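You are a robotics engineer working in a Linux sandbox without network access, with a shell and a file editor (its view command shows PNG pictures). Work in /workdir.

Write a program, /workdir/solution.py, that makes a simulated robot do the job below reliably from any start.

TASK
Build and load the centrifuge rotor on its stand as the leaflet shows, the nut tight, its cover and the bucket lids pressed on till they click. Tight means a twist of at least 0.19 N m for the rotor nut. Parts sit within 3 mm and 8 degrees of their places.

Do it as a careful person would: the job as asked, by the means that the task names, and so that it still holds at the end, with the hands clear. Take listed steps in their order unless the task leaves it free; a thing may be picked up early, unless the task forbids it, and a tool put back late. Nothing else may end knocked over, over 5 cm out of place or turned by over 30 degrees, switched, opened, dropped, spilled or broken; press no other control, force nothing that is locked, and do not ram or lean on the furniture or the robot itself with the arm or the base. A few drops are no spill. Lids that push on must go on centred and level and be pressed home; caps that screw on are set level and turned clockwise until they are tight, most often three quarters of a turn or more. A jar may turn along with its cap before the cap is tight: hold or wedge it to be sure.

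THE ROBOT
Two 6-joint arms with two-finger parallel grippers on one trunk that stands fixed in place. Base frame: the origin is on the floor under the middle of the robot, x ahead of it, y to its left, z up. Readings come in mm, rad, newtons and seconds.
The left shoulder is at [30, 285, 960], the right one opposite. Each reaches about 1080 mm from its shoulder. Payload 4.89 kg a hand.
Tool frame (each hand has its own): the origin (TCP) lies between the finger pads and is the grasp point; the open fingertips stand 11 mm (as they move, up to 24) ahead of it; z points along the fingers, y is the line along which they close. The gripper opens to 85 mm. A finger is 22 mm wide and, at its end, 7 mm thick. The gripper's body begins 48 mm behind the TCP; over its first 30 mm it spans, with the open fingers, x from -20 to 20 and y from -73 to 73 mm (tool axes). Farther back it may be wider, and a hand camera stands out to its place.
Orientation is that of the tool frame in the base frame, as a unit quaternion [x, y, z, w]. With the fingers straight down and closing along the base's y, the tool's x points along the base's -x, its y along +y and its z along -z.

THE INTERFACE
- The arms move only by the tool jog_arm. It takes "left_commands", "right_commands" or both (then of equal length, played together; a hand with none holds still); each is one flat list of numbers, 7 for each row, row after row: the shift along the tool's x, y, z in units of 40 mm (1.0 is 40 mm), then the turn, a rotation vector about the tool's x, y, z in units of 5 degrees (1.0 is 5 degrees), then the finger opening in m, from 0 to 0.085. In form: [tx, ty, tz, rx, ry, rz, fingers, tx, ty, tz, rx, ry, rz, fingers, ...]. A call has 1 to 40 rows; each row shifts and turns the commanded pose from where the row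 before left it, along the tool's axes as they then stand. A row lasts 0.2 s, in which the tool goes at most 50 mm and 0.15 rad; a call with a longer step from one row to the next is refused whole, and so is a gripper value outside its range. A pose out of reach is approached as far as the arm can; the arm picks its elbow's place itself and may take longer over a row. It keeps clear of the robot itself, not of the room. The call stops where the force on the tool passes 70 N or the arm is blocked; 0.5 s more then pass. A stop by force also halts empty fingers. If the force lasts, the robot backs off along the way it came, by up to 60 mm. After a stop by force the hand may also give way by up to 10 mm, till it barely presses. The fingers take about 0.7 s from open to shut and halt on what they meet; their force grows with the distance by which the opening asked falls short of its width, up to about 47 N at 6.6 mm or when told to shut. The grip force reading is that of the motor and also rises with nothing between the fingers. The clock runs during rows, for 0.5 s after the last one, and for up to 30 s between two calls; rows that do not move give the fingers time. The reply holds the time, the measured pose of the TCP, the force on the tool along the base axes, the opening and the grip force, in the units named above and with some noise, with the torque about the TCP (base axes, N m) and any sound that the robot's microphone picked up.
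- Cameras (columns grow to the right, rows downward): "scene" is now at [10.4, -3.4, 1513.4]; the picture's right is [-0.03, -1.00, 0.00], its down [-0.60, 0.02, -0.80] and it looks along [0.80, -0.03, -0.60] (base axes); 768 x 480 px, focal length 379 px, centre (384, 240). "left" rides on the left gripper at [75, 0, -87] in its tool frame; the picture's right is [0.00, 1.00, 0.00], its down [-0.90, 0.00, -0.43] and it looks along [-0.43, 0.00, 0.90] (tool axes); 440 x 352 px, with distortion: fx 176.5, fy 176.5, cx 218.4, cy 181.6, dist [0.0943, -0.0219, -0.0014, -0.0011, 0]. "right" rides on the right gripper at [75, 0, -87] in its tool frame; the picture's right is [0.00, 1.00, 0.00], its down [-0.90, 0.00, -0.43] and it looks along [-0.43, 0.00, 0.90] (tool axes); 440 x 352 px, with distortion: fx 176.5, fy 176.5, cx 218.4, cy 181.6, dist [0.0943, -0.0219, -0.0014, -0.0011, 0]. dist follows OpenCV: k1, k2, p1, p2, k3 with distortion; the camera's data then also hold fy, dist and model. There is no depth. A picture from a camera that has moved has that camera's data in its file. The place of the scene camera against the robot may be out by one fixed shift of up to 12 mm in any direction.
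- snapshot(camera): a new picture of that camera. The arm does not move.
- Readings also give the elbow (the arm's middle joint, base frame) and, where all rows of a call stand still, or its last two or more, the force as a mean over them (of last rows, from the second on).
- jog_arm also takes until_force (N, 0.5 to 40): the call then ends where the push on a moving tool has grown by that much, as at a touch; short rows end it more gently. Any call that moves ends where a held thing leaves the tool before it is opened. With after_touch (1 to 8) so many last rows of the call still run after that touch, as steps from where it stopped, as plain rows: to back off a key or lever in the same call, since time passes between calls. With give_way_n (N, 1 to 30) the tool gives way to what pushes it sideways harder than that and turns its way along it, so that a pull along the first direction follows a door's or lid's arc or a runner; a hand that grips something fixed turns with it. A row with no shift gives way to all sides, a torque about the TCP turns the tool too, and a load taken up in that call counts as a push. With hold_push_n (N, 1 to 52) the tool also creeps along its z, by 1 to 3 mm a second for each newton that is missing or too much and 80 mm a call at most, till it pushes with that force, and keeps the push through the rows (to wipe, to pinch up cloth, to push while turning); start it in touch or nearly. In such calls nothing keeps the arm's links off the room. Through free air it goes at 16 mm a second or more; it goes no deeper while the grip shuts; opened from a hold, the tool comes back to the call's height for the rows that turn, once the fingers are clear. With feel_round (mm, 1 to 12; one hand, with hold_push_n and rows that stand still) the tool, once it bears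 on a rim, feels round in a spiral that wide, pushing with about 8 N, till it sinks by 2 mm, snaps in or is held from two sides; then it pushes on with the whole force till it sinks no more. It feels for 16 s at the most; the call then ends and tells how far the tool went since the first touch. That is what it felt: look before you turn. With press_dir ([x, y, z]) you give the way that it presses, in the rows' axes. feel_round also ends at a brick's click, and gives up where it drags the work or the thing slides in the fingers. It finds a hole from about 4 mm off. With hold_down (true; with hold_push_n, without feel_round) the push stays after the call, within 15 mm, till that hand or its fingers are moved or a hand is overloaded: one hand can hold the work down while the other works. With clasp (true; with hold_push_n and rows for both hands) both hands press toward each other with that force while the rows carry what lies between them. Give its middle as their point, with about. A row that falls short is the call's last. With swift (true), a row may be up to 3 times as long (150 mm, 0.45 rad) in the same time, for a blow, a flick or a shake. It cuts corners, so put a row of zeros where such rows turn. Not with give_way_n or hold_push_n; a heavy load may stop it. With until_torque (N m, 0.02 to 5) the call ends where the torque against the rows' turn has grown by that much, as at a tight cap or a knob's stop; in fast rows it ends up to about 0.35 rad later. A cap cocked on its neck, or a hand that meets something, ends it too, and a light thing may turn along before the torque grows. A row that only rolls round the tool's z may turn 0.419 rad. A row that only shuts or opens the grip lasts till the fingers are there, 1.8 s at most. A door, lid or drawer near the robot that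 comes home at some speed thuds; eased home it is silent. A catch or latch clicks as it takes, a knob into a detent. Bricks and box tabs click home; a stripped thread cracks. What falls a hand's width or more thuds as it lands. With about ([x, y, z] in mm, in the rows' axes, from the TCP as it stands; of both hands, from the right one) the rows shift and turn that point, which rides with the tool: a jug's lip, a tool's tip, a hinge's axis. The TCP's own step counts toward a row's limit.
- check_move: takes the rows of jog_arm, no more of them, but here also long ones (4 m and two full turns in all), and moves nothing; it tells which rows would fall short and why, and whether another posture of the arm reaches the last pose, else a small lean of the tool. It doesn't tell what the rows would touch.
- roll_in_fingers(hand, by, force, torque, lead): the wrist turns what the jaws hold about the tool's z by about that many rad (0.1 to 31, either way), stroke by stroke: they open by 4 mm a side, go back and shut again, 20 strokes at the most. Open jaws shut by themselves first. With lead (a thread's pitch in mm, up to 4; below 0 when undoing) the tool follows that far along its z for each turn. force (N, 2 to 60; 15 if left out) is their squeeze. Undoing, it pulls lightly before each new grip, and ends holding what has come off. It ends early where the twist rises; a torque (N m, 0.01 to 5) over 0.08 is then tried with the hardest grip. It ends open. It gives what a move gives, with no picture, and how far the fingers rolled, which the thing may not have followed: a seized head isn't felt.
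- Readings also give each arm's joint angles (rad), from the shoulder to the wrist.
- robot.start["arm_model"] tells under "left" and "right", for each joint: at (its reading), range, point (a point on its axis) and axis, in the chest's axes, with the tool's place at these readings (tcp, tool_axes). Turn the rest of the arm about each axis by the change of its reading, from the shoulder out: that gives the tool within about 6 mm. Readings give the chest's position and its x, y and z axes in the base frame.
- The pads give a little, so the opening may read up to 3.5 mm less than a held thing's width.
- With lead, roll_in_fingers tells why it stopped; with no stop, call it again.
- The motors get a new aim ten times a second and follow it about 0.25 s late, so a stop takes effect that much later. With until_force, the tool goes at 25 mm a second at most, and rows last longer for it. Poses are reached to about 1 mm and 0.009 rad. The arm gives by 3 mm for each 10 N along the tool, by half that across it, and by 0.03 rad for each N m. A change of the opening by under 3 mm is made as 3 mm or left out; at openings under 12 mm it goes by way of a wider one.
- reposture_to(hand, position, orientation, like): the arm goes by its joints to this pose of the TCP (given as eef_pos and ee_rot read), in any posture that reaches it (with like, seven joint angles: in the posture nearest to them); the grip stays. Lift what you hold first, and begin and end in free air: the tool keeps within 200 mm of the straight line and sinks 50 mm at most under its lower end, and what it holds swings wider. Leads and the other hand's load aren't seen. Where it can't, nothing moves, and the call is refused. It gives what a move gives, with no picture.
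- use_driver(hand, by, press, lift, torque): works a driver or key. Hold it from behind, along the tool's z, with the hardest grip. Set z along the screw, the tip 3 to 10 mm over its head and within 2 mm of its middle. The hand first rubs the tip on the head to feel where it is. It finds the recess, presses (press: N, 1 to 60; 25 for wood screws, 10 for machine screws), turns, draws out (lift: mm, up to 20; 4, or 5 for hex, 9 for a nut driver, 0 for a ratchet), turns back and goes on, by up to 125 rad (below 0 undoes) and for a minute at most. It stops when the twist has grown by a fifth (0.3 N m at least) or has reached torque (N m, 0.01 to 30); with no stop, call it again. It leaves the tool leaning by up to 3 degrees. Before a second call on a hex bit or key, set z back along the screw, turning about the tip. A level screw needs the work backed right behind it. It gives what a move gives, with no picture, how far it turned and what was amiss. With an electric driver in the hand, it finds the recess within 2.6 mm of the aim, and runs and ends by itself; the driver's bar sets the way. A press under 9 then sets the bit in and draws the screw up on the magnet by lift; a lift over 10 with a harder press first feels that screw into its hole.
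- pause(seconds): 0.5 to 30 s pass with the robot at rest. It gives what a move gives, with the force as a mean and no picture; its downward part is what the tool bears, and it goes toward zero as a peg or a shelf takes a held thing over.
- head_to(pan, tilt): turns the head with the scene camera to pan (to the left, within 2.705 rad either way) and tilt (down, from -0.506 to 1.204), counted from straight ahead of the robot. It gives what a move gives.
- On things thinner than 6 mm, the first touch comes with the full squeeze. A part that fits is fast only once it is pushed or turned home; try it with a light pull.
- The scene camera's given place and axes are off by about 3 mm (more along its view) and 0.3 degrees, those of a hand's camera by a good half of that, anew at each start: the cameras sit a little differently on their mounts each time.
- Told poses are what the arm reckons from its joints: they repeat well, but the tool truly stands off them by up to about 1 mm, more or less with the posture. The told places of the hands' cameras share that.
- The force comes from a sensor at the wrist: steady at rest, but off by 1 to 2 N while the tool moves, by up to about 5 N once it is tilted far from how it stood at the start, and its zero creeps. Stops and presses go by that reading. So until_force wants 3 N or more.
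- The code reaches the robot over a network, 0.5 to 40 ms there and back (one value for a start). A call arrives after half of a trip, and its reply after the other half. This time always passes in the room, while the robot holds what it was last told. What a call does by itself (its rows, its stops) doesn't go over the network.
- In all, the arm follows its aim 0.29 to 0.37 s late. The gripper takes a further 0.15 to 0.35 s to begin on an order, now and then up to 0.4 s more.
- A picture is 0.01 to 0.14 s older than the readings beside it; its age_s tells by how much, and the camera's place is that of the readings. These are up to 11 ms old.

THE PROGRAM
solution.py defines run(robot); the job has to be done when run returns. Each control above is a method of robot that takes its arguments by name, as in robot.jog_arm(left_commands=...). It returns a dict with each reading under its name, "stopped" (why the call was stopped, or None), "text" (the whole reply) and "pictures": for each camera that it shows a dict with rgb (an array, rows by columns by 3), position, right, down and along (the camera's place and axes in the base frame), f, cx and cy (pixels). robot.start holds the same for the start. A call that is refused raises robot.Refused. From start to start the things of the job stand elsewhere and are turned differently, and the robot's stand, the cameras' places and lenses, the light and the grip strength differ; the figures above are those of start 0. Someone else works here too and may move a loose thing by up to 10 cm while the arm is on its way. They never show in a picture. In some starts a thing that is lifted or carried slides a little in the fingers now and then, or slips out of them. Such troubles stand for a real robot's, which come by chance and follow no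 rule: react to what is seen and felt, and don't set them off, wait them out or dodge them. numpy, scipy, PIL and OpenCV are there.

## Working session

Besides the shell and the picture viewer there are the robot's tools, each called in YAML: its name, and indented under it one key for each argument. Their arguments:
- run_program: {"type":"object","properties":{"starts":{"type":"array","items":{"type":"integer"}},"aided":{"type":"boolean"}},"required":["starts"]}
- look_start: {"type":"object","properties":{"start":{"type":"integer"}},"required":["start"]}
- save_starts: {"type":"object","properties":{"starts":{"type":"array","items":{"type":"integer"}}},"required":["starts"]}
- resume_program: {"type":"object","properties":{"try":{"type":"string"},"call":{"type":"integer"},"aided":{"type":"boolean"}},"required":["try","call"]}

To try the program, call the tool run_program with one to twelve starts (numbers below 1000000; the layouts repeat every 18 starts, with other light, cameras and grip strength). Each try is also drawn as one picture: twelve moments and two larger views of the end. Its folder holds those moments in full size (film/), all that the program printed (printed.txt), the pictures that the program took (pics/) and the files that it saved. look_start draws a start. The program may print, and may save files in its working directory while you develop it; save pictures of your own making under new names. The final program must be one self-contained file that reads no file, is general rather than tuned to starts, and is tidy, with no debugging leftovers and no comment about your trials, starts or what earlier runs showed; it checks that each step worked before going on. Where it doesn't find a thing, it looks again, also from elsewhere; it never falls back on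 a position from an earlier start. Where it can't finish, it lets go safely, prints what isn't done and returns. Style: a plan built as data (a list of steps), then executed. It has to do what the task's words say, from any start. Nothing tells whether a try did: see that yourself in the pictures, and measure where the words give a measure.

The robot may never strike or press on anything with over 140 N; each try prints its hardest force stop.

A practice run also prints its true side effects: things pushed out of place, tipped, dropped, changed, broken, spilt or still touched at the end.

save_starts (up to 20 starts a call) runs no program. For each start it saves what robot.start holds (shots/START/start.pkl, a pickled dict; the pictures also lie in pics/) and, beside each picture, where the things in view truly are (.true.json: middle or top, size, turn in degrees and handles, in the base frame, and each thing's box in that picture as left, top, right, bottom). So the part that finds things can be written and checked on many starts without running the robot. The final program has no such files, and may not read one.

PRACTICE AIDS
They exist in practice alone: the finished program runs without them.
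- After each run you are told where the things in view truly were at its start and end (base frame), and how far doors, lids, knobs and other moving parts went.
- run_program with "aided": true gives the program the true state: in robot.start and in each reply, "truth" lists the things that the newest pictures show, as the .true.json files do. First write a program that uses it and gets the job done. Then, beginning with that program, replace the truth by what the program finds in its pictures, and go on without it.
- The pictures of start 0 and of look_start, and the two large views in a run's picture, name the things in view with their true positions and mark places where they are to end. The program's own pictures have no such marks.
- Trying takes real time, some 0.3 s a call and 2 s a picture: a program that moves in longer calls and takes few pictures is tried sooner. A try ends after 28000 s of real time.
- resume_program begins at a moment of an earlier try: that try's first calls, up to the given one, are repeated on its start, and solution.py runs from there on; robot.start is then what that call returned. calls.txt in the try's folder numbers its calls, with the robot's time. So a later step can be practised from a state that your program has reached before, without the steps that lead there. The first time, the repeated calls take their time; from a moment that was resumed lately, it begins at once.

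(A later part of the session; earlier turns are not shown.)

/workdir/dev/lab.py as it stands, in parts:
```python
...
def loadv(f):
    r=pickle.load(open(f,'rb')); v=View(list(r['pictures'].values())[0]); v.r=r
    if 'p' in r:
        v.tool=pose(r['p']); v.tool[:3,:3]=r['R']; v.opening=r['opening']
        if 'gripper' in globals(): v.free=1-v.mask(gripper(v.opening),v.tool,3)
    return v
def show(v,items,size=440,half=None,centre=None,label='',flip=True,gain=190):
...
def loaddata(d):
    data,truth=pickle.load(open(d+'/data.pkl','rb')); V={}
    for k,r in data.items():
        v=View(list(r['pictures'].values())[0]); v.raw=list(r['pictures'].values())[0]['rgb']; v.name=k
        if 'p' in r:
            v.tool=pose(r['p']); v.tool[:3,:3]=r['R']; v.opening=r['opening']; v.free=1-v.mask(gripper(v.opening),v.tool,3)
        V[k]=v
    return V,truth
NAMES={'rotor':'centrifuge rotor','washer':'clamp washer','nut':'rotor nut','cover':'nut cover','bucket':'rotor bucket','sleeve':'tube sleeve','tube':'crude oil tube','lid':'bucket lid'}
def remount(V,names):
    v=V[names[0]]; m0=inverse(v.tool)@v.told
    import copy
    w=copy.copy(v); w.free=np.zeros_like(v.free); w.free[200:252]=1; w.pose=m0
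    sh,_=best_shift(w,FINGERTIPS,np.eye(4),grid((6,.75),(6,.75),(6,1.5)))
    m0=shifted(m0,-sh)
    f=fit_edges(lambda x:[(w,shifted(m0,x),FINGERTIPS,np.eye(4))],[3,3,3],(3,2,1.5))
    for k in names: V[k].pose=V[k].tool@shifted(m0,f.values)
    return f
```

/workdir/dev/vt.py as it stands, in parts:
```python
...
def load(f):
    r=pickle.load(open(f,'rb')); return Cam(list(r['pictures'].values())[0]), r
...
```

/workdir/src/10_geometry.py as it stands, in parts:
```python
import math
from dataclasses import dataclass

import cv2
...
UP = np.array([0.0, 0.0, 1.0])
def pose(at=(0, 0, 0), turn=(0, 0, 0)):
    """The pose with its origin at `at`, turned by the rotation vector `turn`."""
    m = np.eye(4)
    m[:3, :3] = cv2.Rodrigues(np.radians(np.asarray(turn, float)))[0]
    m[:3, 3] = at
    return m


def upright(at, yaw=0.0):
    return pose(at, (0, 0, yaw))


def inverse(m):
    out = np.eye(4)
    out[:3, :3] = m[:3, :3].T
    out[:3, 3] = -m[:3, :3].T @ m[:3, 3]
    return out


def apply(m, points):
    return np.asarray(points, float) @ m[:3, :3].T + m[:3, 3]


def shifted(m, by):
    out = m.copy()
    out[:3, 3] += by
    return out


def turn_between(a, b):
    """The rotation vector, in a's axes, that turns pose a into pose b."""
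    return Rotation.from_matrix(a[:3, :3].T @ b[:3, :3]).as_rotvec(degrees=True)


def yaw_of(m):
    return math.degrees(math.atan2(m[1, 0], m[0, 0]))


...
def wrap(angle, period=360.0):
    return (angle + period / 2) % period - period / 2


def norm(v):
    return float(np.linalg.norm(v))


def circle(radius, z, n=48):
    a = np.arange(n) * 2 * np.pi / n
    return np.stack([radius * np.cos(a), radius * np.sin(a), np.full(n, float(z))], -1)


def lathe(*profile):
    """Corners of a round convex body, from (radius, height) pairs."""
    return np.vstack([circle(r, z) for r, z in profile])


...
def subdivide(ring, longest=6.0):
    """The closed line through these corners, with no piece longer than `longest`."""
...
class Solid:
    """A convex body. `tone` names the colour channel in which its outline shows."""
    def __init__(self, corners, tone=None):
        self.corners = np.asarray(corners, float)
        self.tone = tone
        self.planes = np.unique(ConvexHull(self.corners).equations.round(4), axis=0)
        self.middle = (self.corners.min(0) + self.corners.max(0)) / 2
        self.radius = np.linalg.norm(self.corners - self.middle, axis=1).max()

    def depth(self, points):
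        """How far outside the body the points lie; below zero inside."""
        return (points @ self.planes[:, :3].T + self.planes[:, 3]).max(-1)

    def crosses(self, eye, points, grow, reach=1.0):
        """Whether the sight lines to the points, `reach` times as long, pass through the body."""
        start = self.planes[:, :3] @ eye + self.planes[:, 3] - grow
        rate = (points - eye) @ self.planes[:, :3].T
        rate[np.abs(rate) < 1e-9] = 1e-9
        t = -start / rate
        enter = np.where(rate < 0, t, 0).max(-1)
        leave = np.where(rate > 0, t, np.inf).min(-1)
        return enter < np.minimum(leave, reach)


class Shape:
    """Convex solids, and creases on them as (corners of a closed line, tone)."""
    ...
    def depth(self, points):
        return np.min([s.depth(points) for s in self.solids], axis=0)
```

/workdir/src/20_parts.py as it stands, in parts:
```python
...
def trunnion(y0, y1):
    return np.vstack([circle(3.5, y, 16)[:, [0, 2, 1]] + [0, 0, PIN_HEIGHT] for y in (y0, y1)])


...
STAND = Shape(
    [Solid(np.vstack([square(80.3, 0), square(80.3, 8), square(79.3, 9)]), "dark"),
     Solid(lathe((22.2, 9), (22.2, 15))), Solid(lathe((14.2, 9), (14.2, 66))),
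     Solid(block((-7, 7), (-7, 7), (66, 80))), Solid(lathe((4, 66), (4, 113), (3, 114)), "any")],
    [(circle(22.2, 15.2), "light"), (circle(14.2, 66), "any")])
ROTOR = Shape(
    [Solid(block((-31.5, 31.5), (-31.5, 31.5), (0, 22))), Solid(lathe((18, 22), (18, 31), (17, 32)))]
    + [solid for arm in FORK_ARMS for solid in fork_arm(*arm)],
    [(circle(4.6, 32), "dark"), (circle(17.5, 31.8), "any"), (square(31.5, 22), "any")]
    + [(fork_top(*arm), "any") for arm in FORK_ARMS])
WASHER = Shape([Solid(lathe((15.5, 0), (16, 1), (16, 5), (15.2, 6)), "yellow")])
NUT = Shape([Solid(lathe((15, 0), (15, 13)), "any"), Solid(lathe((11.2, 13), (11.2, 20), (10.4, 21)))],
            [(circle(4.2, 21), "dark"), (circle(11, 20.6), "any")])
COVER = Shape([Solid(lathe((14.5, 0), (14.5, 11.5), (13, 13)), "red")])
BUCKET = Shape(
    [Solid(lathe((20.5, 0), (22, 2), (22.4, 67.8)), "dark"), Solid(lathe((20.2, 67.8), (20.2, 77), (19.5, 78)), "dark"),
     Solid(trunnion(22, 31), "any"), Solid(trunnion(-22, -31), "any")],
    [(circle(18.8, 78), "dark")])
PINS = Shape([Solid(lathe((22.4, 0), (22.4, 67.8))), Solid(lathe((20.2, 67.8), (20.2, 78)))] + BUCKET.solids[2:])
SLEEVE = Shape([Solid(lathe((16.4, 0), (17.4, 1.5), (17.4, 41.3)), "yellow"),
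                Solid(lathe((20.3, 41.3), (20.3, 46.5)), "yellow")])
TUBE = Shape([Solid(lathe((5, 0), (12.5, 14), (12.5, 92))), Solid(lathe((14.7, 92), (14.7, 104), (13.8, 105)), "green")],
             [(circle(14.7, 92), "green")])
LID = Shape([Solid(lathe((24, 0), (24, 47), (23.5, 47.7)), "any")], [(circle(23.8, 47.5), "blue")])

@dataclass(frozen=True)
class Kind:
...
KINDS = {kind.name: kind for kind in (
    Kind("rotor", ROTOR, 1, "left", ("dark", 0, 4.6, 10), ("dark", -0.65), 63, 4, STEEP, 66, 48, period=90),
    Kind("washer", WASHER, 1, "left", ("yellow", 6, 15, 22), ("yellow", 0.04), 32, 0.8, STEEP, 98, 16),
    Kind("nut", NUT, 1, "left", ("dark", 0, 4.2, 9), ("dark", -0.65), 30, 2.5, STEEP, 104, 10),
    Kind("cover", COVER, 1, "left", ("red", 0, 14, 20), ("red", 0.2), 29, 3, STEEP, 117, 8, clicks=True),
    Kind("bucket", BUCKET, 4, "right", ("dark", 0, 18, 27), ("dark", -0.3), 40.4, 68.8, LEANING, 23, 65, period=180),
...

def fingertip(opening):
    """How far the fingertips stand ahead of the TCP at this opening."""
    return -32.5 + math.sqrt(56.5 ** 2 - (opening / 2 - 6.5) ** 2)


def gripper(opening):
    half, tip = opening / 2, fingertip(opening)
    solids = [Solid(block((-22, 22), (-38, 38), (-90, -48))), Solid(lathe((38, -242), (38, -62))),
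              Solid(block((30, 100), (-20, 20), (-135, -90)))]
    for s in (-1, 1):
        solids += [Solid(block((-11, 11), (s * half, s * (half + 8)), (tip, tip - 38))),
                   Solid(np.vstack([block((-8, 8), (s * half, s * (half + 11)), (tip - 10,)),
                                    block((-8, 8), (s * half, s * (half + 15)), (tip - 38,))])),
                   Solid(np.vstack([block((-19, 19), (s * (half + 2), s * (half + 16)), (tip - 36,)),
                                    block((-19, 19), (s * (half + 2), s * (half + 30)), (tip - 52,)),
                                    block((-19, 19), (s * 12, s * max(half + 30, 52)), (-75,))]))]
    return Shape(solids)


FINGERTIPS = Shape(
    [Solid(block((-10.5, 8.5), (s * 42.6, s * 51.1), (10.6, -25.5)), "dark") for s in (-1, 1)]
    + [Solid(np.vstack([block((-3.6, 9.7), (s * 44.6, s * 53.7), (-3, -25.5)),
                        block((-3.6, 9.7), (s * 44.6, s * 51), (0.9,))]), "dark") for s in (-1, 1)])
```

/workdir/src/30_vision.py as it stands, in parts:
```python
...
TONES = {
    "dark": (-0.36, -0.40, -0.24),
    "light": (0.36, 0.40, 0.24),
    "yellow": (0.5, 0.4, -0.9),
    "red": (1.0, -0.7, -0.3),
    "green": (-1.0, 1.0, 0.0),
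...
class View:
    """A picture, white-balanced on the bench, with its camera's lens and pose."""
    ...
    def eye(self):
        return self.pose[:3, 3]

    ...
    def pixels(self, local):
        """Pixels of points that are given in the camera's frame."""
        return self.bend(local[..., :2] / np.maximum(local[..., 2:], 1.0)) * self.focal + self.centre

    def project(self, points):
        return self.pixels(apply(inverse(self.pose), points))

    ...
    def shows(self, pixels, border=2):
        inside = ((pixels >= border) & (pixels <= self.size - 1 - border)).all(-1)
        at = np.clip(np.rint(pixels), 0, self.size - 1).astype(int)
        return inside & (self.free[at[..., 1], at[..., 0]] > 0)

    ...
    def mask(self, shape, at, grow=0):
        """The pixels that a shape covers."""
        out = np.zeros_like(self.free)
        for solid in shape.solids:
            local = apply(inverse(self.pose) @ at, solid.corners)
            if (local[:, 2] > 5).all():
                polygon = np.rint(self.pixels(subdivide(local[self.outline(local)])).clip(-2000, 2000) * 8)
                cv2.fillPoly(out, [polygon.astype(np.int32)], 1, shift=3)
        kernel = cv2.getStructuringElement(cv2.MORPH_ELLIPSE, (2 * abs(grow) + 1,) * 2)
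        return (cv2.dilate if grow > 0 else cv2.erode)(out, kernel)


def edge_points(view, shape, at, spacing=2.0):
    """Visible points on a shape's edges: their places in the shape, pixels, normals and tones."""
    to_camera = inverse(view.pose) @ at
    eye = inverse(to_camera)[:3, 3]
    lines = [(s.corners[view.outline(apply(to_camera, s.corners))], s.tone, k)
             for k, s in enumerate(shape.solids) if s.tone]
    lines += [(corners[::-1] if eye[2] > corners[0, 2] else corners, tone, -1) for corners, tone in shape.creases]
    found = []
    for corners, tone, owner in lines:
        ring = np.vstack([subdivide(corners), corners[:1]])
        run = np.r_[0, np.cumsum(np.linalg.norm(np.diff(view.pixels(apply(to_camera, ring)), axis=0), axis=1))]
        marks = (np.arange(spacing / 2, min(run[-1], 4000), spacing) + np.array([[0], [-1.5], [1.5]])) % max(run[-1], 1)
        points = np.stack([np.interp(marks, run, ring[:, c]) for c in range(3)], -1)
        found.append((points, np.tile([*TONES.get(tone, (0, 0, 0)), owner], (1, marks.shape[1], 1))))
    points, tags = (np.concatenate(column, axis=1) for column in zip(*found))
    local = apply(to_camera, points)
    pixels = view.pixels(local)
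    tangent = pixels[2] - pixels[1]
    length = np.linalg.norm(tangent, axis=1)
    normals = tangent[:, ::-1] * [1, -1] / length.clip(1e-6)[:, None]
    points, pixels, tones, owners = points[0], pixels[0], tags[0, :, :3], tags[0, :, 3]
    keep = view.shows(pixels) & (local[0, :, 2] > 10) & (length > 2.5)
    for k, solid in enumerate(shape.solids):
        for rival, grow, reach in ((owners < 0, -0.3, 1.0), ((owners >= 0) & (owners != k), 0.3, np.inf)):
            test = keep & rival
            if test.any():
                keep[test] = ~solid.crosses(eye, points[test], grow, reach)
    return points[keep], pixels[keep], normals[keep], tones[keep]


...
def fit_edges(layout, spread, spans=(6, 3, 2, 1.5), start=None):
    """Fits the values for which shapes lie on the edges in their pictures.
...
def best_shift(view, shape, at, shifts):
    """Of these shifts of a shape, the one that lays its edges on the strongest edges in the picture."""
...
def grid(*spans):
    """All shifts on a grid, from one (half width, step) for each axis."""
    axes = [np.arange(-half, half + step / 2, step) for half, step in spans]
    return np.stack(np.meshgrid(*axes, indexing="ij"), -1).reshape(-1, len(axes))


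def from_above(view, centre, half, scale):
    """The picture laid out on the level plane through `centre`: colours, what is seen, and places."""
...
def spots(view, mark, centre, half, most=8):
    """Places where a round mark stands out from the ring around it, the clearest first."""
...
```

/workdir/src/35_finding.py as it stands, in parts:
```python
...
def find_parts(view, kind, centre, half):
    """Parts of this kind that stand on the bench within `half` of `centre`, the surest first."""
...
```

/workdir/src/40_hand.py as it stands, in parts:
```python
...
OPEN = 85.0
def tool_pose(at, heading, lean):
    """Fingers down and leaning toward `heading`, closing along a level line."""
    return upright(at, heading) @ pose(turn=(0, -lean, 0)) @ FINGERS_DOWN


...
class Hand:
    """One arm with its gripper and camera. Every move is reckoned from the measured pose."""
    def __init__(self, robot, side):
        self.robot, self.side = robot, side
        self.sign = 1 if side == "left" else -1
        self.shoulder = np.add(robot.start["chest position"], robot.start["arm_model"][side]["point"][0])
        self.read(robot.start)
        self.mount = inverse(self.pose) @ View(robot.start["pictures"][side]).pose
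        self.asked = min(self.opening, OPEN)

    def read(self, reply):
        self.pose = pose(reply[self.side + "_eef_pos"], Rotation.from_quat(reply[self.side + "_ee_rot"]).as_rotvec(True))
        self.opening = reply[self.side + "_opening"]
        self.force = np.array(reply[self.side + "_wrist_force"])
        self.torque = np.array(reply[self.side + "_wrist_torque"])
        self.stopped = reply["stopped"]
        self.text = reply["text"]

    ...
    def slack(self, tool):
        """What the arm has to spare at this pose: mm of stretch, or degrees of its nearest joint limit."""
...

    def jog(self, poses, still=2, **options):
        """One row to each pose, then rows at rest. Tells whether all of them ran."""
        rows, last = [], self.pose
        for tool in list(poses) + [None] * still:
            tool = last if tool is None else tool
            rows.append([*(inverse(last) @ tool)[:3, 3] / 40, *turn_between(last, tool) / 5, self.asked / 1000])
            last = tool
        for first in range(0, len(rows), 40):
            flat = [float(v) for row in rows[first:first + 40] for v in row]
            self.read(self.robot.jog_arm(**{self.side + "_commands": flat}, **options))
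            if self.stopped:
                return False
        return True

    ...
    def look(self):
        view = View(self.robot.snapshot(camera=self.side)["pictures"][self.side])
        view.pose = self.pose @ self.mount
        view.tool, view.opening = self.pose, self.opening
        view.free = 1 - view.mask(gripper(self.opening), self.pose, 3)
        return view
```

View /workdir/tmp/a.png

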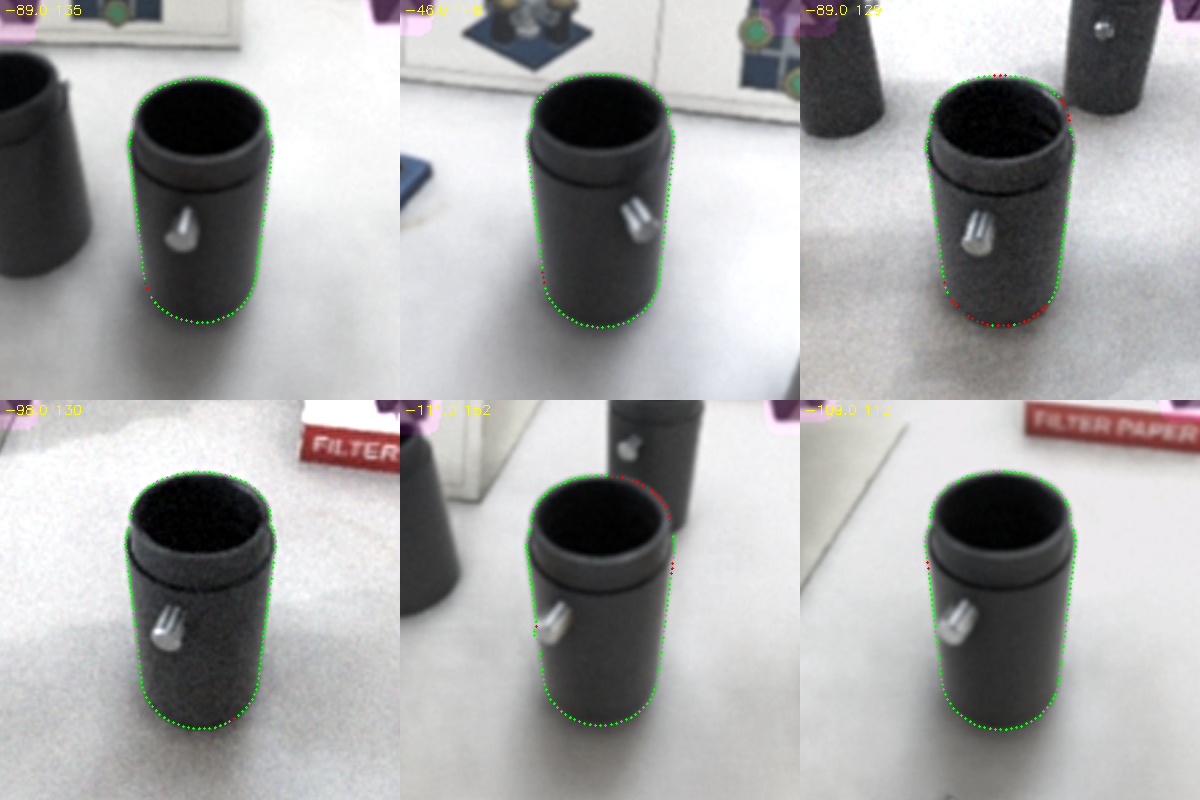

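```bash
cd /workdir && python3 - <<'E'
s=open('src/30_vision.py').read()
old=s[s.index("    for k, solid in enumerate(shape.solids):\n        for rival"):s.index("    return points[keep], pixels[keep]")]
new='''    for k, solid in enumerate(shape.solids):
        outlines = (0.3, np.inf) if solid.tone else (0.0, 1.0)
        for rival, (grow, reach) in ((owners < 0, (-0.3, 1.0)), ((owners >= 0) & (owners != k), outlines)):
            test = keep & rival
            if test.any():
                keep[test] = ~solid.crosses(eye, points[test], grow, reach)
'''
s=s.replace(old,new)
open('src/30_vision.py','w').write(s)
s=open('src/20_parts.py').read()
s=s.replace('''Solid(lathe((14.7, 92), (14.7, 104), (13.8, 105)), "green")],
             [(circle(14.7, 92), "green")])''','''Solid(lathe((14.7, 92), (14.7, 104), (13.8, 105)), "green")])''')
s=s.replace('''Solid(lathe((20.2, 67.8), (20.2, 77), (19.5, 78)), "dark"),
     Solid(trunnion(22, 31), "any"), Solid(trunnion(-22, -31), "any")],
    [(circle(18.8, 78), "dark")])
PINS = Shape([Solid(lathe((22.4, 0), (22.4, 67.8))), Solid(lathe((20.2, 67.8), (20.2, 78)))] + BUCKET.solids[2:])''','''Solid(lathe((20.2, 67.8), (20.2, 77), (19.5, 78)), "dark"),
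     Solid(trunnion(22, 31)), Solid(trunnion(-22, -31))],
    [(circle(18.8, 78), "dark")])
PINS = Shape([Solid(lathe((22.4, 0), (22.4, 67.8))), Solid(lathe((20.2, 67.8), (20.2, 78))),
              Solid(trunnion(22, 31), "any"), Solid(trunnion(-22, -31), "any")])''')
open('src/20_parts.py','w').write(s)
E
cat > tmp/t.py <<'E'
import sys; sys.path.insert(0,'dev')
from lab import *
ims=[]
for d in sorted(glob.glob('runs/006_start*')):
    V,truth=loaddata(d)
    Rn=[k for k in V if 'R' in k or 'bucket' in k]
    remount(V,['survR0']+Rn)
    for k in ('hover_rotor_bucket0','hover_rotor_bucket3','survR0','survR1'):
        v=V[k]; c=v.tool[:3,3]*[1,1,0]+[0,0,900]
        for s in find_parts(v,KINDS['bucket'],c,40 if k[0]=='h' else 330):
            if s.support<.55: continue
            t=min([t for t in truth if t['name']=='rotor bucket'],key=lambda t:norm(s.pose[:2,3]-t['centre'][:2]))
            at=s.pose[:3,3]
            yaws=np.arange(0,180,3.); sc=np.array([best_shift(v,PINS,upright(at,y),np.zeros((1,3)))[1] for y in yaws])
            y0=yaws[sc.argmax()]
            f=fit_edges(lambda x:[(v,v.pose,PINS,upright(at,y0+x[0]))],[5],(2,1.5,1.5))
            second=sc[abs(wrap(yaws-y0,180))>20].max()
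            print(d[-7:],k,'%.1f %.1f  score %.2f second %.2f sup %.2f n %d'%(wrap(y0-t['yaw'],180),wrap(y0+f.values[0]-t['yaw'],180),sc.max(),second,f.support,f.count))
E
python3 tmp/t.py
```

```text
start13 hover_rotor_bucket0 -1.0 -1.8  score 0.83 second 0.49 sup 0.24 n 17
start13 hover_rotor_bucket3 1.0 1.0  score 0.76 second 0.46 sup 0.59 n 17
start13 survR0 2.0 2.2  score 0.76 second 0.50 sup 0.31 n 13
start13 survR0 -2.0 -2.0  score 0.96 second 0.66 sup 0.00 n 7
start13 survR0 -4.0 -4.8  score 0.63 second 0.56 sup 0.85 n 13
start13 survR0 -1.0 -2.7  score 0.79 second 0.40 sup 0.43 n 14
start13 survR1 1.0 1.0  score 0.90 second 0.85 sup 0.00 n 6
start13 survR1 -1.0 -1.0  score 0.89 second 0.81 sup 0.00 n 6
start13 survR1 -16.0 -16.0  score 0.80 second 0.79 sup 0.00 n 6
_start2 hover_rotor_bucket0 -1.0 -1.7  score 0.94 second 0.44 sup 0.83 n 18
_start2 hover_rotor_bucket3 -1.0 -2.0  score 0.89 second 0.49 sup 0.65 n 17
_start2 survR0 -1.0 -1.0  score 0.91 second 0.72 sup 0.00 n 7
_start2 survR0 4.0 6.5  score 0.92 second 0.71 sup 0.44 n 9
_start2 survR0 2.0 0.8  score 0.92 second 0.57 sup 1.00 n 10
_start2 survR0 -4.0 -2.4  score 0.91 second 0.49 sup 0.38 n 13
_start2 survR1 -1.0 -1.0  score 0.95 second 0.93 sup 0.00 n 6
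_start2 survR1 -4.0 -4.0  score 0.98 second 0.70 sup 0.00 n 6
_start2 survR1 -14.0 -14.0  score 0.92 second 0.91 sup 0.00 n 6
_start2 survR1 -4.0 -4.0  score 0.98 second 0.73 sup 0.00 n 7
_start7 hover_rotor_bucket0 0.0 0.4  score 0.71 second 0.42 sup 0.35 n 17
_start7 hover_rotor_bucket3 -2.0 -1.4  score 0.80 second 0.47 sup 0.53 n 17
_start7 survR0 1.0 1.0  score 0.93 second 0.79 sup 0.00 n 7
_start7 survR0 0.0 2.1  score 0.90 second 0.57 sup 0.55 n 11
_start7 survR0 -4.0 -3.2  score 0.73 second 0.62 sup 0.64 n 11
_start7 survR0 0.0 0.5  score 0.80 second 0.70 sup 0.56 n 9
_start7 survR1 -18.0 -18.0  score 0.89 second 0.88 sup 0.00 n 5
_start7 survR1 2.0 2.0  score 0.94 second 0.87 sup 0.00 n 6
_start7 survR1 -3.0 -3.0  score 0.85 second 0.78 sup 0.00 n 6
_start7 survR1 -41.0 -41.0  score 0.87 second 0.84 sup 0.00 n 7
```

```bash
cd /workdir && python3 - <<'E'
s=open('src/10_geometry.py').read()
s=s.replace("import math\nfrom dataclasses import dataclass\n","import copy\nimport math\nfrom dataclasses import dataclass\nfrom functools import lru_cache\n")
old=s[s.index("    def depth(self, points):\n        \"\"\"How far outside"):s.index("    def crosses(")]
s=s.replace(old,"")
s=s.replace('''        self.planes = np.unique(ConvexHull(self.corners).equations.round(4), axis=0)
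        self.middle = (self.corners.min(0) + self.corners.max(0)) / 2
        self.radius = np.linalg.norm(self.corners - self.middle, axis=1).max()
''','''        hull = ConvexHull(self.corners)
        self.planes = np.unique(hull.equations.round(4), axis=0)
        self.faces = self.corners[hull.simplices]
''')
s=s[:s.index("        self.middle = (self.corners.min(0)")]+'''        points = np.vstack([subdivide(face) for solid in self.solids for face in solid.faces])
        self.surface = points[np.unique(np.rint(points / 6), axis=0, return_index=True)[1]]


def posts_at(at, posts):
    """Obstacles are upright posts, as rows of x, y, top and radius. This moves them to a pose."""
    posts = np.array(posts, float)
    return np.column_stack([apply(at, posts[:, :3]), posts[:, 3]])


def distances(points, posts):
    """How far each point lies beside, and how far above, each post."""
    apart = points[:, None] - posts[:, :3]
    return np.hypot(apart[..., 0], apart[..., 1]) - posts[:, 3], apart[..., 2]


def clearance(points, posts):
    return float(np.maximum(*distances(points, posts)).min())


def rise_over(points, posts, gap):
    """How far the points have to rise to pass the posts with this gap."""
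    beside, above = distances(points, posts)
    return float(np.where(beside < gap, gap - above, 0).max())
'''
open('src/10_geometry.py','w').write(s)

s=open('src/20_parts.py').read()
a=s.index("@dataclass(frozen=True)"); b=s.index("def fingertip(")
s=s[:a]+'''STAND_POSTS = [(0, 0, 9, 113), (0, 0, 66, 14.5), (0, 0, 80, 10), (0, 0, 114, 4)]
ROTOR_POSTS = [(0, 0, 22, 31.5), (0, 0, 32, 18)] + [
    (*apply(upright((0, 0, 0), 90 * quarter), (along, side * 27.5, 22)), 4.5)
    for side, quarter in FORK_ARMS for along in range(20, 81, 6)]
FORK_RADIUS = 65.0


@dataclass(frozen=True, eq=False)
class Kind:
    name: str
    shape: Shape
    posts: list         # the room that it takes up
    count: int
    mark: tuple         # round mark on top that gives it away: tone, inner and outer radius, radius around
    colour: tuple       # tone and least value of that tone on the mark
    width: float        # between the finger pads
    grip_height: float  # of the fingertips over its foot
    leans: tuple        # that the tool may have
    lift: float         # straight up, before it is carried off
    seat: float         # height of its foot over the stand's foot, when fitted
    entry: float        # how far above that it begins to go in
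    period: float = 0   # turn after which it looks the same; 0 if it is round
    raised: float = 0   # height of its foot over the bench, when loose

    @property
    def height(self):
        return self.shape.corners[:, 2].max()


STEEP, LEANING = (0, 3, 6, 10, 14), (8, 12, 16, 20, 24, 28, 32, 36)
KINDS = {kind.name: kind for kind in (
    Kind("rotor", ROTOR, ROTOR_POSTS, 1, ("dark", 0, 4.6, 10), ("dark", -0.65),
         width=63, grip_height=3, leans=STEEP, lift=45, seat=66, entry=48, period=90),
    Kind("washer", WASHER, [(0, 0, 6, 16)], 1, ("yellow", 6, 15, 22), ("yellow", 0.04),
         width=32, grip_height=1, leans=(0, 3, 6), lift=45, seat=98, entry=16),
    Kind("nut", NUT, [(0, 0, 21, 15)], 1, ("dark", 0, 4.2, 9), ("dark", -0.65),
         width=30, grip_height=2.5, leans=(0,), lift=45, seat=104, entry=10),
    Kind("cover", COVER, [(0, 0, 13, 14.5)], 1, ("red", 0, 14, 20), ("red", 0.2),
         width=29, grip_height=2, leans=(0, 3, 6), lift=45, seat=117, entry=8),
    Kind("bucket", BUCKET, [(0, 0, 78, 22.5), (0, 27, 60, 4.5), (0, -27, 60, 4.5)], 4,
         ("dark", 0, 18, 27), ("dark", -0.3),
         width=40.4, grip_height=68.8, leans=LEANING, lift=85, seat=23, entry=65, period=180),
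    Kind("sleeve", SLEEVE, [(0, 0, 46.5, 20.3)], 4, ("yellow", 15, 20, 27), ("yellow", 0.25),
         width=40.6, grip_height=38.5, leans=LEANING, lift=60, seat=59.7, entry=41.3),
    Kind("tube", TUBE, [(0, 0, 105, 14.7)], 4, ("green", 0, 14, 20), ("green", 0.1),
         width=29.4, grip_height=88, leans=LEANING, lift=112, seat=27, entry=79, raised=4),
    Kind("lid", LID, [(0, 0, 47.7, 24)], 4, ("blue", 0, 23, 31), ("blue", 0.05),
         width=48, grip_height=20, leans=LEANING, lift=60, seat=91, entry=41),
)}


'''+s[b:]
s=s.replace("def gripper(opening):\n    half","@lru_cache(maxsize=None)\ndef gripper(opening):\n    \"\"\"The gripper with its camera, in the tool's frame and a little oversize.\"\"\"\n    half")
s=s.replace("Solid(lathe((38, -242), (38, -62)))","Solid(lathe((38, -150), (38, -62)))")
open('src/20_parts.py','w').write(s)

s=open('src/30_vision.py').read()
s=s.replace('''        return (cv2.dilate if grow > 0 else cv2.erode)(out, kernel)
''','''        return (cv2.dilate if grow > 0 else cv2.erode)(out, kernel)

    def without(self, placed, grow=3):
        """This view, less the pixels that are covered by these pairs of shape and pose."""
        out = copy.copy(self)
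        for shape, at in placed:
            out.free = out.free & (1 - self.mask(shape, at, grow))
        return out
''')
open('src/30_vision.py','w').write(s)

s=open('src/40_hand.py').read()
s=s.replace('''        view.tool, view.opening = self.pose, self.opening
        view.free = 1 - view.mask(gripper(self.opening), self.pose, 3)
        return view
''','''        view.tool = self.pose
        return view.without([(gripper(round(self.opening)), self.pose)])
''')
s=s.replace('''    def jog(self, poses''','''    def within_reach(self, tool):
        """The pose, drawn in toward the shoulder as far as the arm needs it."""
        inward = (self.shoulder - tool[:3, 3]) * [1, 1, 0]
        choices = (shifted(tool, inward / norm(inward) * by) for by in range(0, 150, 2))
        return next((choice for choice in choices if self.slack(choice) >= 3), tool)

    def bearing(self, place):
        return math.degrees(math.atan2(*(place - self.shoulder)[1::-1]))

    def jog(self, poses''')
s=s.replace('''        self.asked = min(self.opening, OPEN)
''','''        self.asked = min(self.opening, OPEN)
        self.load = None  # the thing in the fingers
        self.grip = None  # its pose in the tool's frame
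''')
open('src/40_hand.py','w').write(s)
E
cat > src/35_finding.py <<'E'


# ------------------------------------------------------------ finding things

STILL = np.zeros((1, 3))


@dataclass
class Sighting:
    pose: np.ndarray
    support: float
    count: int


def fit_standing(view, shape, guess, turn=1e-3):
    """Fits a shape that stands near the guessed pose, and may be turned by about `turn` from it."""
    def place(v):
        return shifted(guess, v[:3]) @ pose(turn=(0, 0, v[3]))

    fit = fit_edges(lambda v: [(view, view.pose, shape, place(v))], [8, 8, 0.4, turn], (3, 2, 1.5))
    return Sighting(place(fit.values), fit.support, fit.count)


def has_colour(view, kind, at):
    _, inner, outer, _ = kind.mark
    tone, least = kind.colour
    pixels = view.project(apply(at, circle((inner + outer) / 2, kind.height, 24)))
    pixels = pixels[view.shows(pixels, 1)]
    return len(pixels) >= 10 and np.median(view.colours(pixels) @ TONES[tone]) > least


def best_turn(view, shape, at, turns):
    """The pose, turned about its own axis by the one of these turns that fits the picture best."""
    return max((at @ pose(turn=(0, 0, turn)) for turn in turns), key=lambda p: best_shift(view, shape, p, STILL)[1])


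def turn_to_pins(view, at, turns):
    """A bucket's pose, turned to where its pins show."""
    rough = best_turn(view, PINS, at, turns)
    fit = fit_edges(lambda v: [(view, view.pose, PINS, rough @ pose(turn=(0, 0, v[0])))], [3], (2, 1.5))
    return rough @ pose(turn=(0, 0, fit.values[0]))


def find_parts(view, kind, centre, half):
    """Parts of this kind that stand on the bench within `half` of `centre`, the surest first."""
    found = []
    for top in spots(view, kind.mark, centre + UP * (kind.raised + kind.height), half, kind.count + 4):
        guess = upright(top - UP * kind.height)
        if not has_colour(view, kind, guess):
            continue
        if kind.shape is ROTOR:
            sighting = fit_standing(view, ROTOR, best_turn(view, ROTOR, guess, range(0, 90, 2)), 10)
        else:
            shift, _ = best_shift(view, kind.shape, guess, grid((8, 1), (8, 1), (0, 1)))
            sighting = fit_standing(view, kind.shape, shifted(guess, shift))
        if sighting.count >= 20 and sighting.support >= 0.5 and has_colour(view, kind, sighting.pose):
            if kind.shape is BUCKET:
                sighting.pose = turn_to_pins(view, sighting.pose, range(0, 180, 3))
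            found.append(sighting)
    return sorted(found, key=lambda s: -s.support)


def find_stand(view, centre, half):
    """The stand, by its dark blue base plate."""
    colours, seen, places = from_above(view, centre + UP * 9, half, 4.0)
    navy = np.float32((colours[..., 2] > 1.2 * colours[..., 0]) & (colours[..., 2] < 0.8) & seen)
    share = cv2.blur(navy, (40, 40))
    guess = upright(places[np.unravel_index(np.argmax(share), share.shape)] - UP * 9)
    if share.max() < 0.3:
        return None
    shifts = grid((24, 2), (24, 2), (0, 1))
    tries = [(turned, *best_shift(view, STAND, turned, shifts))
             for turned in (guess @ pose(turn=(0, 0, turn)) for turn in range(-45, 45, 3))]
    turned, shift, _ = max(tries, key=lambda t: t[2])
    sighting = fit_standing(view, STAND, shifted(turned, shift), 5)
    return sighting if sighting.support >= 0.35 else None


def fingers_in(views, mount):
    """A view that shows only the open fingertips, before the lightest ground that these views give."""
    view = copy.copy(views[0])
    view.smooth = np.max([v.smooth for v in views], axis=0)
    view.pose = mount
    row = round(view.project([0, 0, fingertip(OPEN)])[1])
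    view.free = np.zeros_like(view.free)
    view.free[row - 22:row + 30] = 1
    return view


def calibrate(views, mount, stand):
    """Fits a hand camera's pose on the tool, and the stand's pose, to views of the stand and the fingertips."""
    fingers = fingers_in(views, mount)
    mount = shifted(mount, -best_shift(fingers, FINGERTIPS, np.eye(4), grid((6, 0.75), (6, 0.75), (6, 1.5)))[0])
    for view in views:
        view.pose = view.tool @ mount
    stand = shifted(stand, np.median([best_shift(v, STAND, stand, grid((24, 1.5), (24, 1.5), (6, 3)))[0] for v in views], 0))

    def unpack(v):
        return shifted(mount, v[:3]) @ pose(turn=v[3:6]), shifted(stand, v[6:9]) @ pose(turn=(0, 0, v[9]))

    def layout(v):
        camera, place = unpack(v)
        return [(fingers, camera, FINGERTIPS, np.eye(4))] + [
            (view, view.tool @ camera, STAND, shifted(place, v[10 + 3 * k:13 + 3 * k])) for k, view in enumerate(views)]

    fit = fit_edges(layout, [3] * 3 + [0.4] * 3 + [10] * 3 + [3] + [0.8] * 3 * len(views), (6, 4, 3, 2, 1.5))
    return (*unpack(fit.values), fit.support)
E
cat > tmp/t.py <<'E'
import sys,time; sys.path.insert(0,'dev')
from lab import *
for d in sorted(glob.glob('runs/006_start*')):
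    V,truth=loaddata(d)
    t0=time.time()
    s=find_stand(V['scene'],np.array([800,0,900.]),400); print(d,s.pose[:3,3],yaw_of(s.pose),s.support,time.time()-t0)
    for side in 'LR':
        vs=[V[k] for k in V if k.startswith('cal'+side)]
        m0=inverse(vs[0].tool)@vs[0].told
        print('  row',fingers_in(vs,m0).free[:,0].nonzero()[0][[0,-1]],end=' ')
        m,st,sup=calibrate(vs,m0,s.pose); print(side,len(vs),m[:3,3]-m0[:3,3],turn_between(m0,m),st[:3,3],round(yaw_of(st),2),round(sup,2),round(time.time()-t0,1))
for k in range(18):
    r=pickle.load(open('shots/%d/start.pkl'%k,'rb')); r=r if 'pictures' in r else r['start']
    s=find_stand(View(r['pictures']['scene']),np.array([800,0,900.]),400); print(k,s and (s.pose[:3,3].round(),round(yaw_of(s.pose)),round(s.support,2)),r['chest position'])
E
sed -i 's/gripper(v.opening)/gripper(round(v.opening))/' dev/lab.py; python3 tmp/t.py
```

```text
runs/006_start13 [826.42  47.7  900.04] 0.41317091425247277 0.896551724137931 0.49407052993774414
  row [199 250] L 3 [-4.65  1.67  1.61] [-0.22  0.11 -0.22] [820.83  50.65 899.15] 0.24 0.85 2.0
  row [196 247] R 3 [ 2.71  0.58 -1.96] [-0.29  0.24  0.07] [821.64  50.93 899.22] 0.04 0.93 3.2
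runs/006_start2 [836.55  44.99 900.11] -0.008435111549019533 0.9901960784313726 0.4477522373199463
  row [198 249] L 3 [-1.89  1.09  1.48] [-0.05  0.35 -0.16] [820.83  49.66 900.17] 0.16 0.94 1.8
  row [196 247] R 3 [ 0.12 -0.89  0.38] [-0.28  0.34 -0.05] [820.5   50.7  899.03] 0.21 0.94 2.9
runs/006_start7 [835.12  59.2  900.11] 0.26269265363727184 0.9405940594059405 0.43764328956604004
  row [196 247] L 3 [-0.67  0.7   1.46] [-0.03  0.11 -0.07] [820.67  49.22 899.13] 0.01 0.93 1.8
  row [197 248] R 3 [-1.11 -0.94  0.33] [-0.38  0.17 -0.18] [821.31  50.76 898.26] 0.12 0.94 3.0
0 (array([833.,  52., 900.]), 0, 0.92) [0.0, -0.1, 960.1]
1 (array([827.,  48., 900.]), 0, 0.93) [-0.0, 0.1, 960.0]
2 (array([836.,  45., 900.]), 0, 0.99) [0.0, -0.0, 959.9]
3 (array([828.,  44., 900.]), 0, 0.93) [-0.1, -0.1, 960.0]
4 (array([835.,  59., 900.]), 0, 0.96) [-0.0, 0.0, 960.1]
5 (array([822.,  56., 900.]), 0, 0.89) [-0.1, 0.1, 960.2]
6 (array([826.,  51., 900.]), 0, 0.9) [-0.0, -0.0, 960.0]
7 (array([837.,  60., 900.]), 1, 0.91) [0.2, -0.0, 960.1]
8 (array([832.,  65., 900.]), 0, 0.95) [0.0, -0.1, 960.0]
9 (array([827.,  41., 900.]), 0, 0.91) [-0.1, 0.2, 960.0]
10 (array([828.,  51., 900.]), 0, 0.96) [-0.1, -0.1, 959.9]
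11 (array([827.,  49., 900.]), 0, 0.92) [-0.3, -0.1, 960.2]
12 (array([820.,  53., 900.]), 0, 0.89) [0.1, -0.0, 960.1]
13 (array([828.,  47., 900.]), 0, 0.88) [-0.0, 0.2, 959.9]
14 (array([836.,  56., 900.]), 0, 0.94) [-0.0, 0.0, 960.0]
15 (array([835.,  51., 900.]), -1, 0.91) [0.1, 0.2, 959.9]
16 (array([830.,  54., 900.]), 0, 0.93) [0.1, -0.1, 960.0]
17 (array([838.,  60., 900.]), 0, 0.89) [-0.1, 0.2, 960.0]
```

```bash
cd /workdir && cat > src/50_bench.py <<'E'


# ----------------------------------------------------------------- the bench

@dataclass(eq=False)
class Thing:
    kind: Kind
    pose: np.ndarray
    state: str = "loose"  # or "held", or "fitted"

    @property
    def place(self):
        return self.pose[:3, 3]


@dataclass
class Grasp:
    """How a hand takes a thing and sets it down: the tool's lean, and its heading at either end."""
    hand: Hand
    thing: Thing
    lean: float
    taking: float
    setting: float
    merit: float


def holding(kind, foot, heading, lean):
    """The tool pose that holds a part, with the part's axis running up through the finger pads."""
    across = min(5.0, lean / 4)
    height = kind.grip_height + (11 - across) * math.sin(math.radians(lean))
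    return tool_pose(foot + UP * height, heading, lean) @ pose((-across, 0, -fingertip(kind.width)))


def loosely(kind):
    """The opening with which the fingers pass over a part."""
    return min(OPEN, round(kind.width) + 16)


class Bench:
    """What is known about where the stand and the parts are."""

    def __init__(self, stand):
        self.stand = stand
        self.things = []
        self.racks = []

    def having(self, state, kind=None):
        return [thing for thing in self.things if thing.state == state and kind in (None, thing.kind)]

    def seat(self, kind, fork=None):
        """Where a part belongs: on the spindle, or in the fork that points this many quarter turns round."""
        if fork is None:
            return self.stand @ pose(UP * kind.seat)
        return self.stand @ pose(turn=(0, 0, 90 * fork)) @ pose((FORK_RADIUS, 0, kind.seat))

    def posts(self, but=None, wider=0):
        """All obstacles but one thing, with loose things taken as `wider` than they are."""
        rows = [posts_at(self.stand, STAND_POSTS)] + [posts_at(at, [(0, 0, 42, 38)]) for at in self.racks]
        rows += [posts_at(thing.pose, thing.kind.posts) + [0, 0, 0, wider * (thing.state == "loose")]
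                 for thing in self.things if thing is not but and thing.state != "held"]
        return np.vstack(rows)

    def headings(self, hand, kind, at, lean, lift, posts, choices):
        """Those of these headings with which a hand can hold a part at a pose, each with its merit."""
        outline = gripper(loosely(kind)).surface
        posts = posts[np.linalg.norm(posts[:, :2] - at[:2, 3], axis=1) - posts[:, 3] < 200]
        bearing = hand.bearing(at[:3, 3])
        good = {}
        for heading in choices:
            tool = holding(kind, at[:3, 3], heading, lean)
            slack = min(hand.slack(tool), hand.slack(shifted(tool, UP * lift)))
            if slack >= 4 and abs(wrap(heading - bearing)) <= 100:
                room = clearance(apply(tool, outline), posts) if len(posts) else math.inf
                if room >= 2:
                    good[heading] = min(room, 12) + min(slack, 20) / 5 - lean / 8 - abs(wrap(heading - bearing)) / 15
        return good

    def grasps(self, hand, thing, seat, entry):
        """The ways in which a hand can take a thing and set it on a seat."""
        kind, posts = thing.kind, self.posts(but=thing)
        yaw = yaw_of(thing.pose)
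        takings = yaw + np.arange(0, 360, 90 if kind.shape is ROTOR else 10)
        for lean in kind.leans:
            taking = self.headings(hand, kind, thing.pose, lean, kind.lift, posts, takings)
            turn = yaw_of(seat) - yaw if kind.period else 0
            setting = self.headings(hand, kind, seat, lean, entry + 14, posts, takings + turn) if taking else {}
            for (first, a), (second, b) in itertools.product(taking.items(), setting.items()):
                if not kind.period or abs(wrap(second - first - turn, kind.period)) < 1:
                    yield Grasp(hand, thing, lean, wrap(first), wrap(second), a + b)
E
sed -i 's/^import math$/import itertools\nimport math/' src/10_geometry.py
cat > tmp/plan.py <<'E'
import sys,time,json; sys.path.insert(0,'dev')
from lab import *
class Rb: pass
for k in range(18):
    r=pickle.load(open('shots/%d/start.pkl'%k,'rb')); rb=Rb(); rb.start=r
    hands=[Hand(rb,'left'),Hand(rb,'right')]
    B=Bench(upright((820,50,900))); seen=set()
    for cam in ('scene','left','right'):
        for t in json.load(open('shots/%d/pics/000_%s.true.json'%(k,cam)))['things']:
            n=[a for a,b in NAMES.items() if b==t['name']]
            if not n or tuple(t['centre']) in seen: continue
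            seen.add(tuple(t['centre']))
            B.things.append(Thing(KINDS[n[0]],upright([*t['centre'][:2],t['foot_top_z'][0]],t['yaw'])))
            if n[0]=='tube': B.racks.append(upright([*t['centre'][:2],900]))
    out=[];t0=time.time()
    for n,fork in [(n,None) for n in('rotor','washer','nut','cover')]+[(n,f) for n in('bucket','sleeve','tube','lid') for f in (0,1,3,2)]:
        kind=KINDS[n]; seat=B.seat(kind,fork)
        ts=B.having('loose',kind)
        gs=[g for h in hands for t in ts for g in B.grasps(h,t,seat,kind.entry)]
        if not ts: out.append(n[0]+'?'); B.things.append(Thing(kind,seat,'fitted')); continue
        if not gs: out.append(n[0].upper()+'!!!'); t=ts[0]
        else:
            g=max(gs,key=lambda g:g.merit); t=g.thing; out.append('%s%s%d/%d/%d(%d)'%(n[0],g.hand.side[0].upper(),g.lean,g.taking,g.setting,g.merit))
        t.pose=seat;t.state='fitted'
    print(k,' '.join(out) if k<5 else [ (i,o) for i,o in enumerate(out) if '!' in o],round(time.time()-t0))
E
python3 tmp/plan.py
```

```text
0 rL3/9/0(28) wL3/-17/-27(15) nL0/-33/-23(24) cL3/34/-26(21) bR28/87/20(12) bR24/5/10(16) bR24/10/20(19) bR28/28/-40(13) sL16/-38/-28(21) sL24/-40/-20(19) sR8/9/29(24) sR8/21/31(23) tL20/-27/-27(22) tL8/-17/-17(26) tL16/-27/-27(24) tL8/3/-27(28) l? l? l? l? 17
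1 rL3/4/0(28) wL3/-29/-29(24) nL0/-8/-28(14) cL3/-42/-22(26) bR28/-61/30(13) bL28/-26/-30(18) bR12/19/30(22) bR20/-2/90(16) sL24/-37/-27(19) sL24/-40/-20(19) sR8/-3/27(24) sR8/7/37(23) tL20/-33/-23(23) tL8/-23/-23(27) tL16/-33/-33(24) tL8/-3/-33(28) l? l? l? l? 17
2 rL3/5/0(28) wL3/-60/-30(19) nL0/-30/-30(24) cL3/-39/-29(26) bR28/69/10(13) bR24/11/10(16) bR12/-2/30(22) bR24/-8/90(15) sL16/-43/-23(21) sL24/-34/-24(19) sR8/9/29(24) sR8/-3/37(23) tL20/-39/-29(22) tL8/-29/-19(26) tL16/-39/-29(24) tL8/1/-29(28) l? l? l? l? 17
3 rL3/17/0(27) wL3/-24/-24(25) nL0/-32/-22(25) cL3/-33/-23(26) bR28/94/20(13) bR28/21/0(16) bR12/13/30(23) bR16/-32/90(16) sL16/-39/-29(21) sL24/-44/-24(19) sR8/-1/29(24) sR8/7/37(23) tL20/-24/-24(23) tL8/-14/-24(27) tL16/-4/-34(26) tL12/-4/-24(26) l? l? l? l? 17
4 rL3/-2/0(28) wL3/-38/-28(23) nL0/-31/-21(24) C!!! bR28/-32/30(14) bR28/-3/0(16) bR12/32/30(22) bR8/-50/40(20) sL16/-34/-24(21) sL24/-47/-17(19) sR8/7/27(24) sR8/-1/39(23) tL20/24/-26(22) tL12/24/-26(24) tL16/24/-26(24) tL12/-16/-26(27) l? l? l? l? 19
5 [] 18
6 [] 19
7 [] 19
8 [] 20
9 [] 21
10 [] 22
11 [] 20
12 [] 17
13 [] 18
14 [] 17
15 [] 19
16 [] 17
17 [] 16
```

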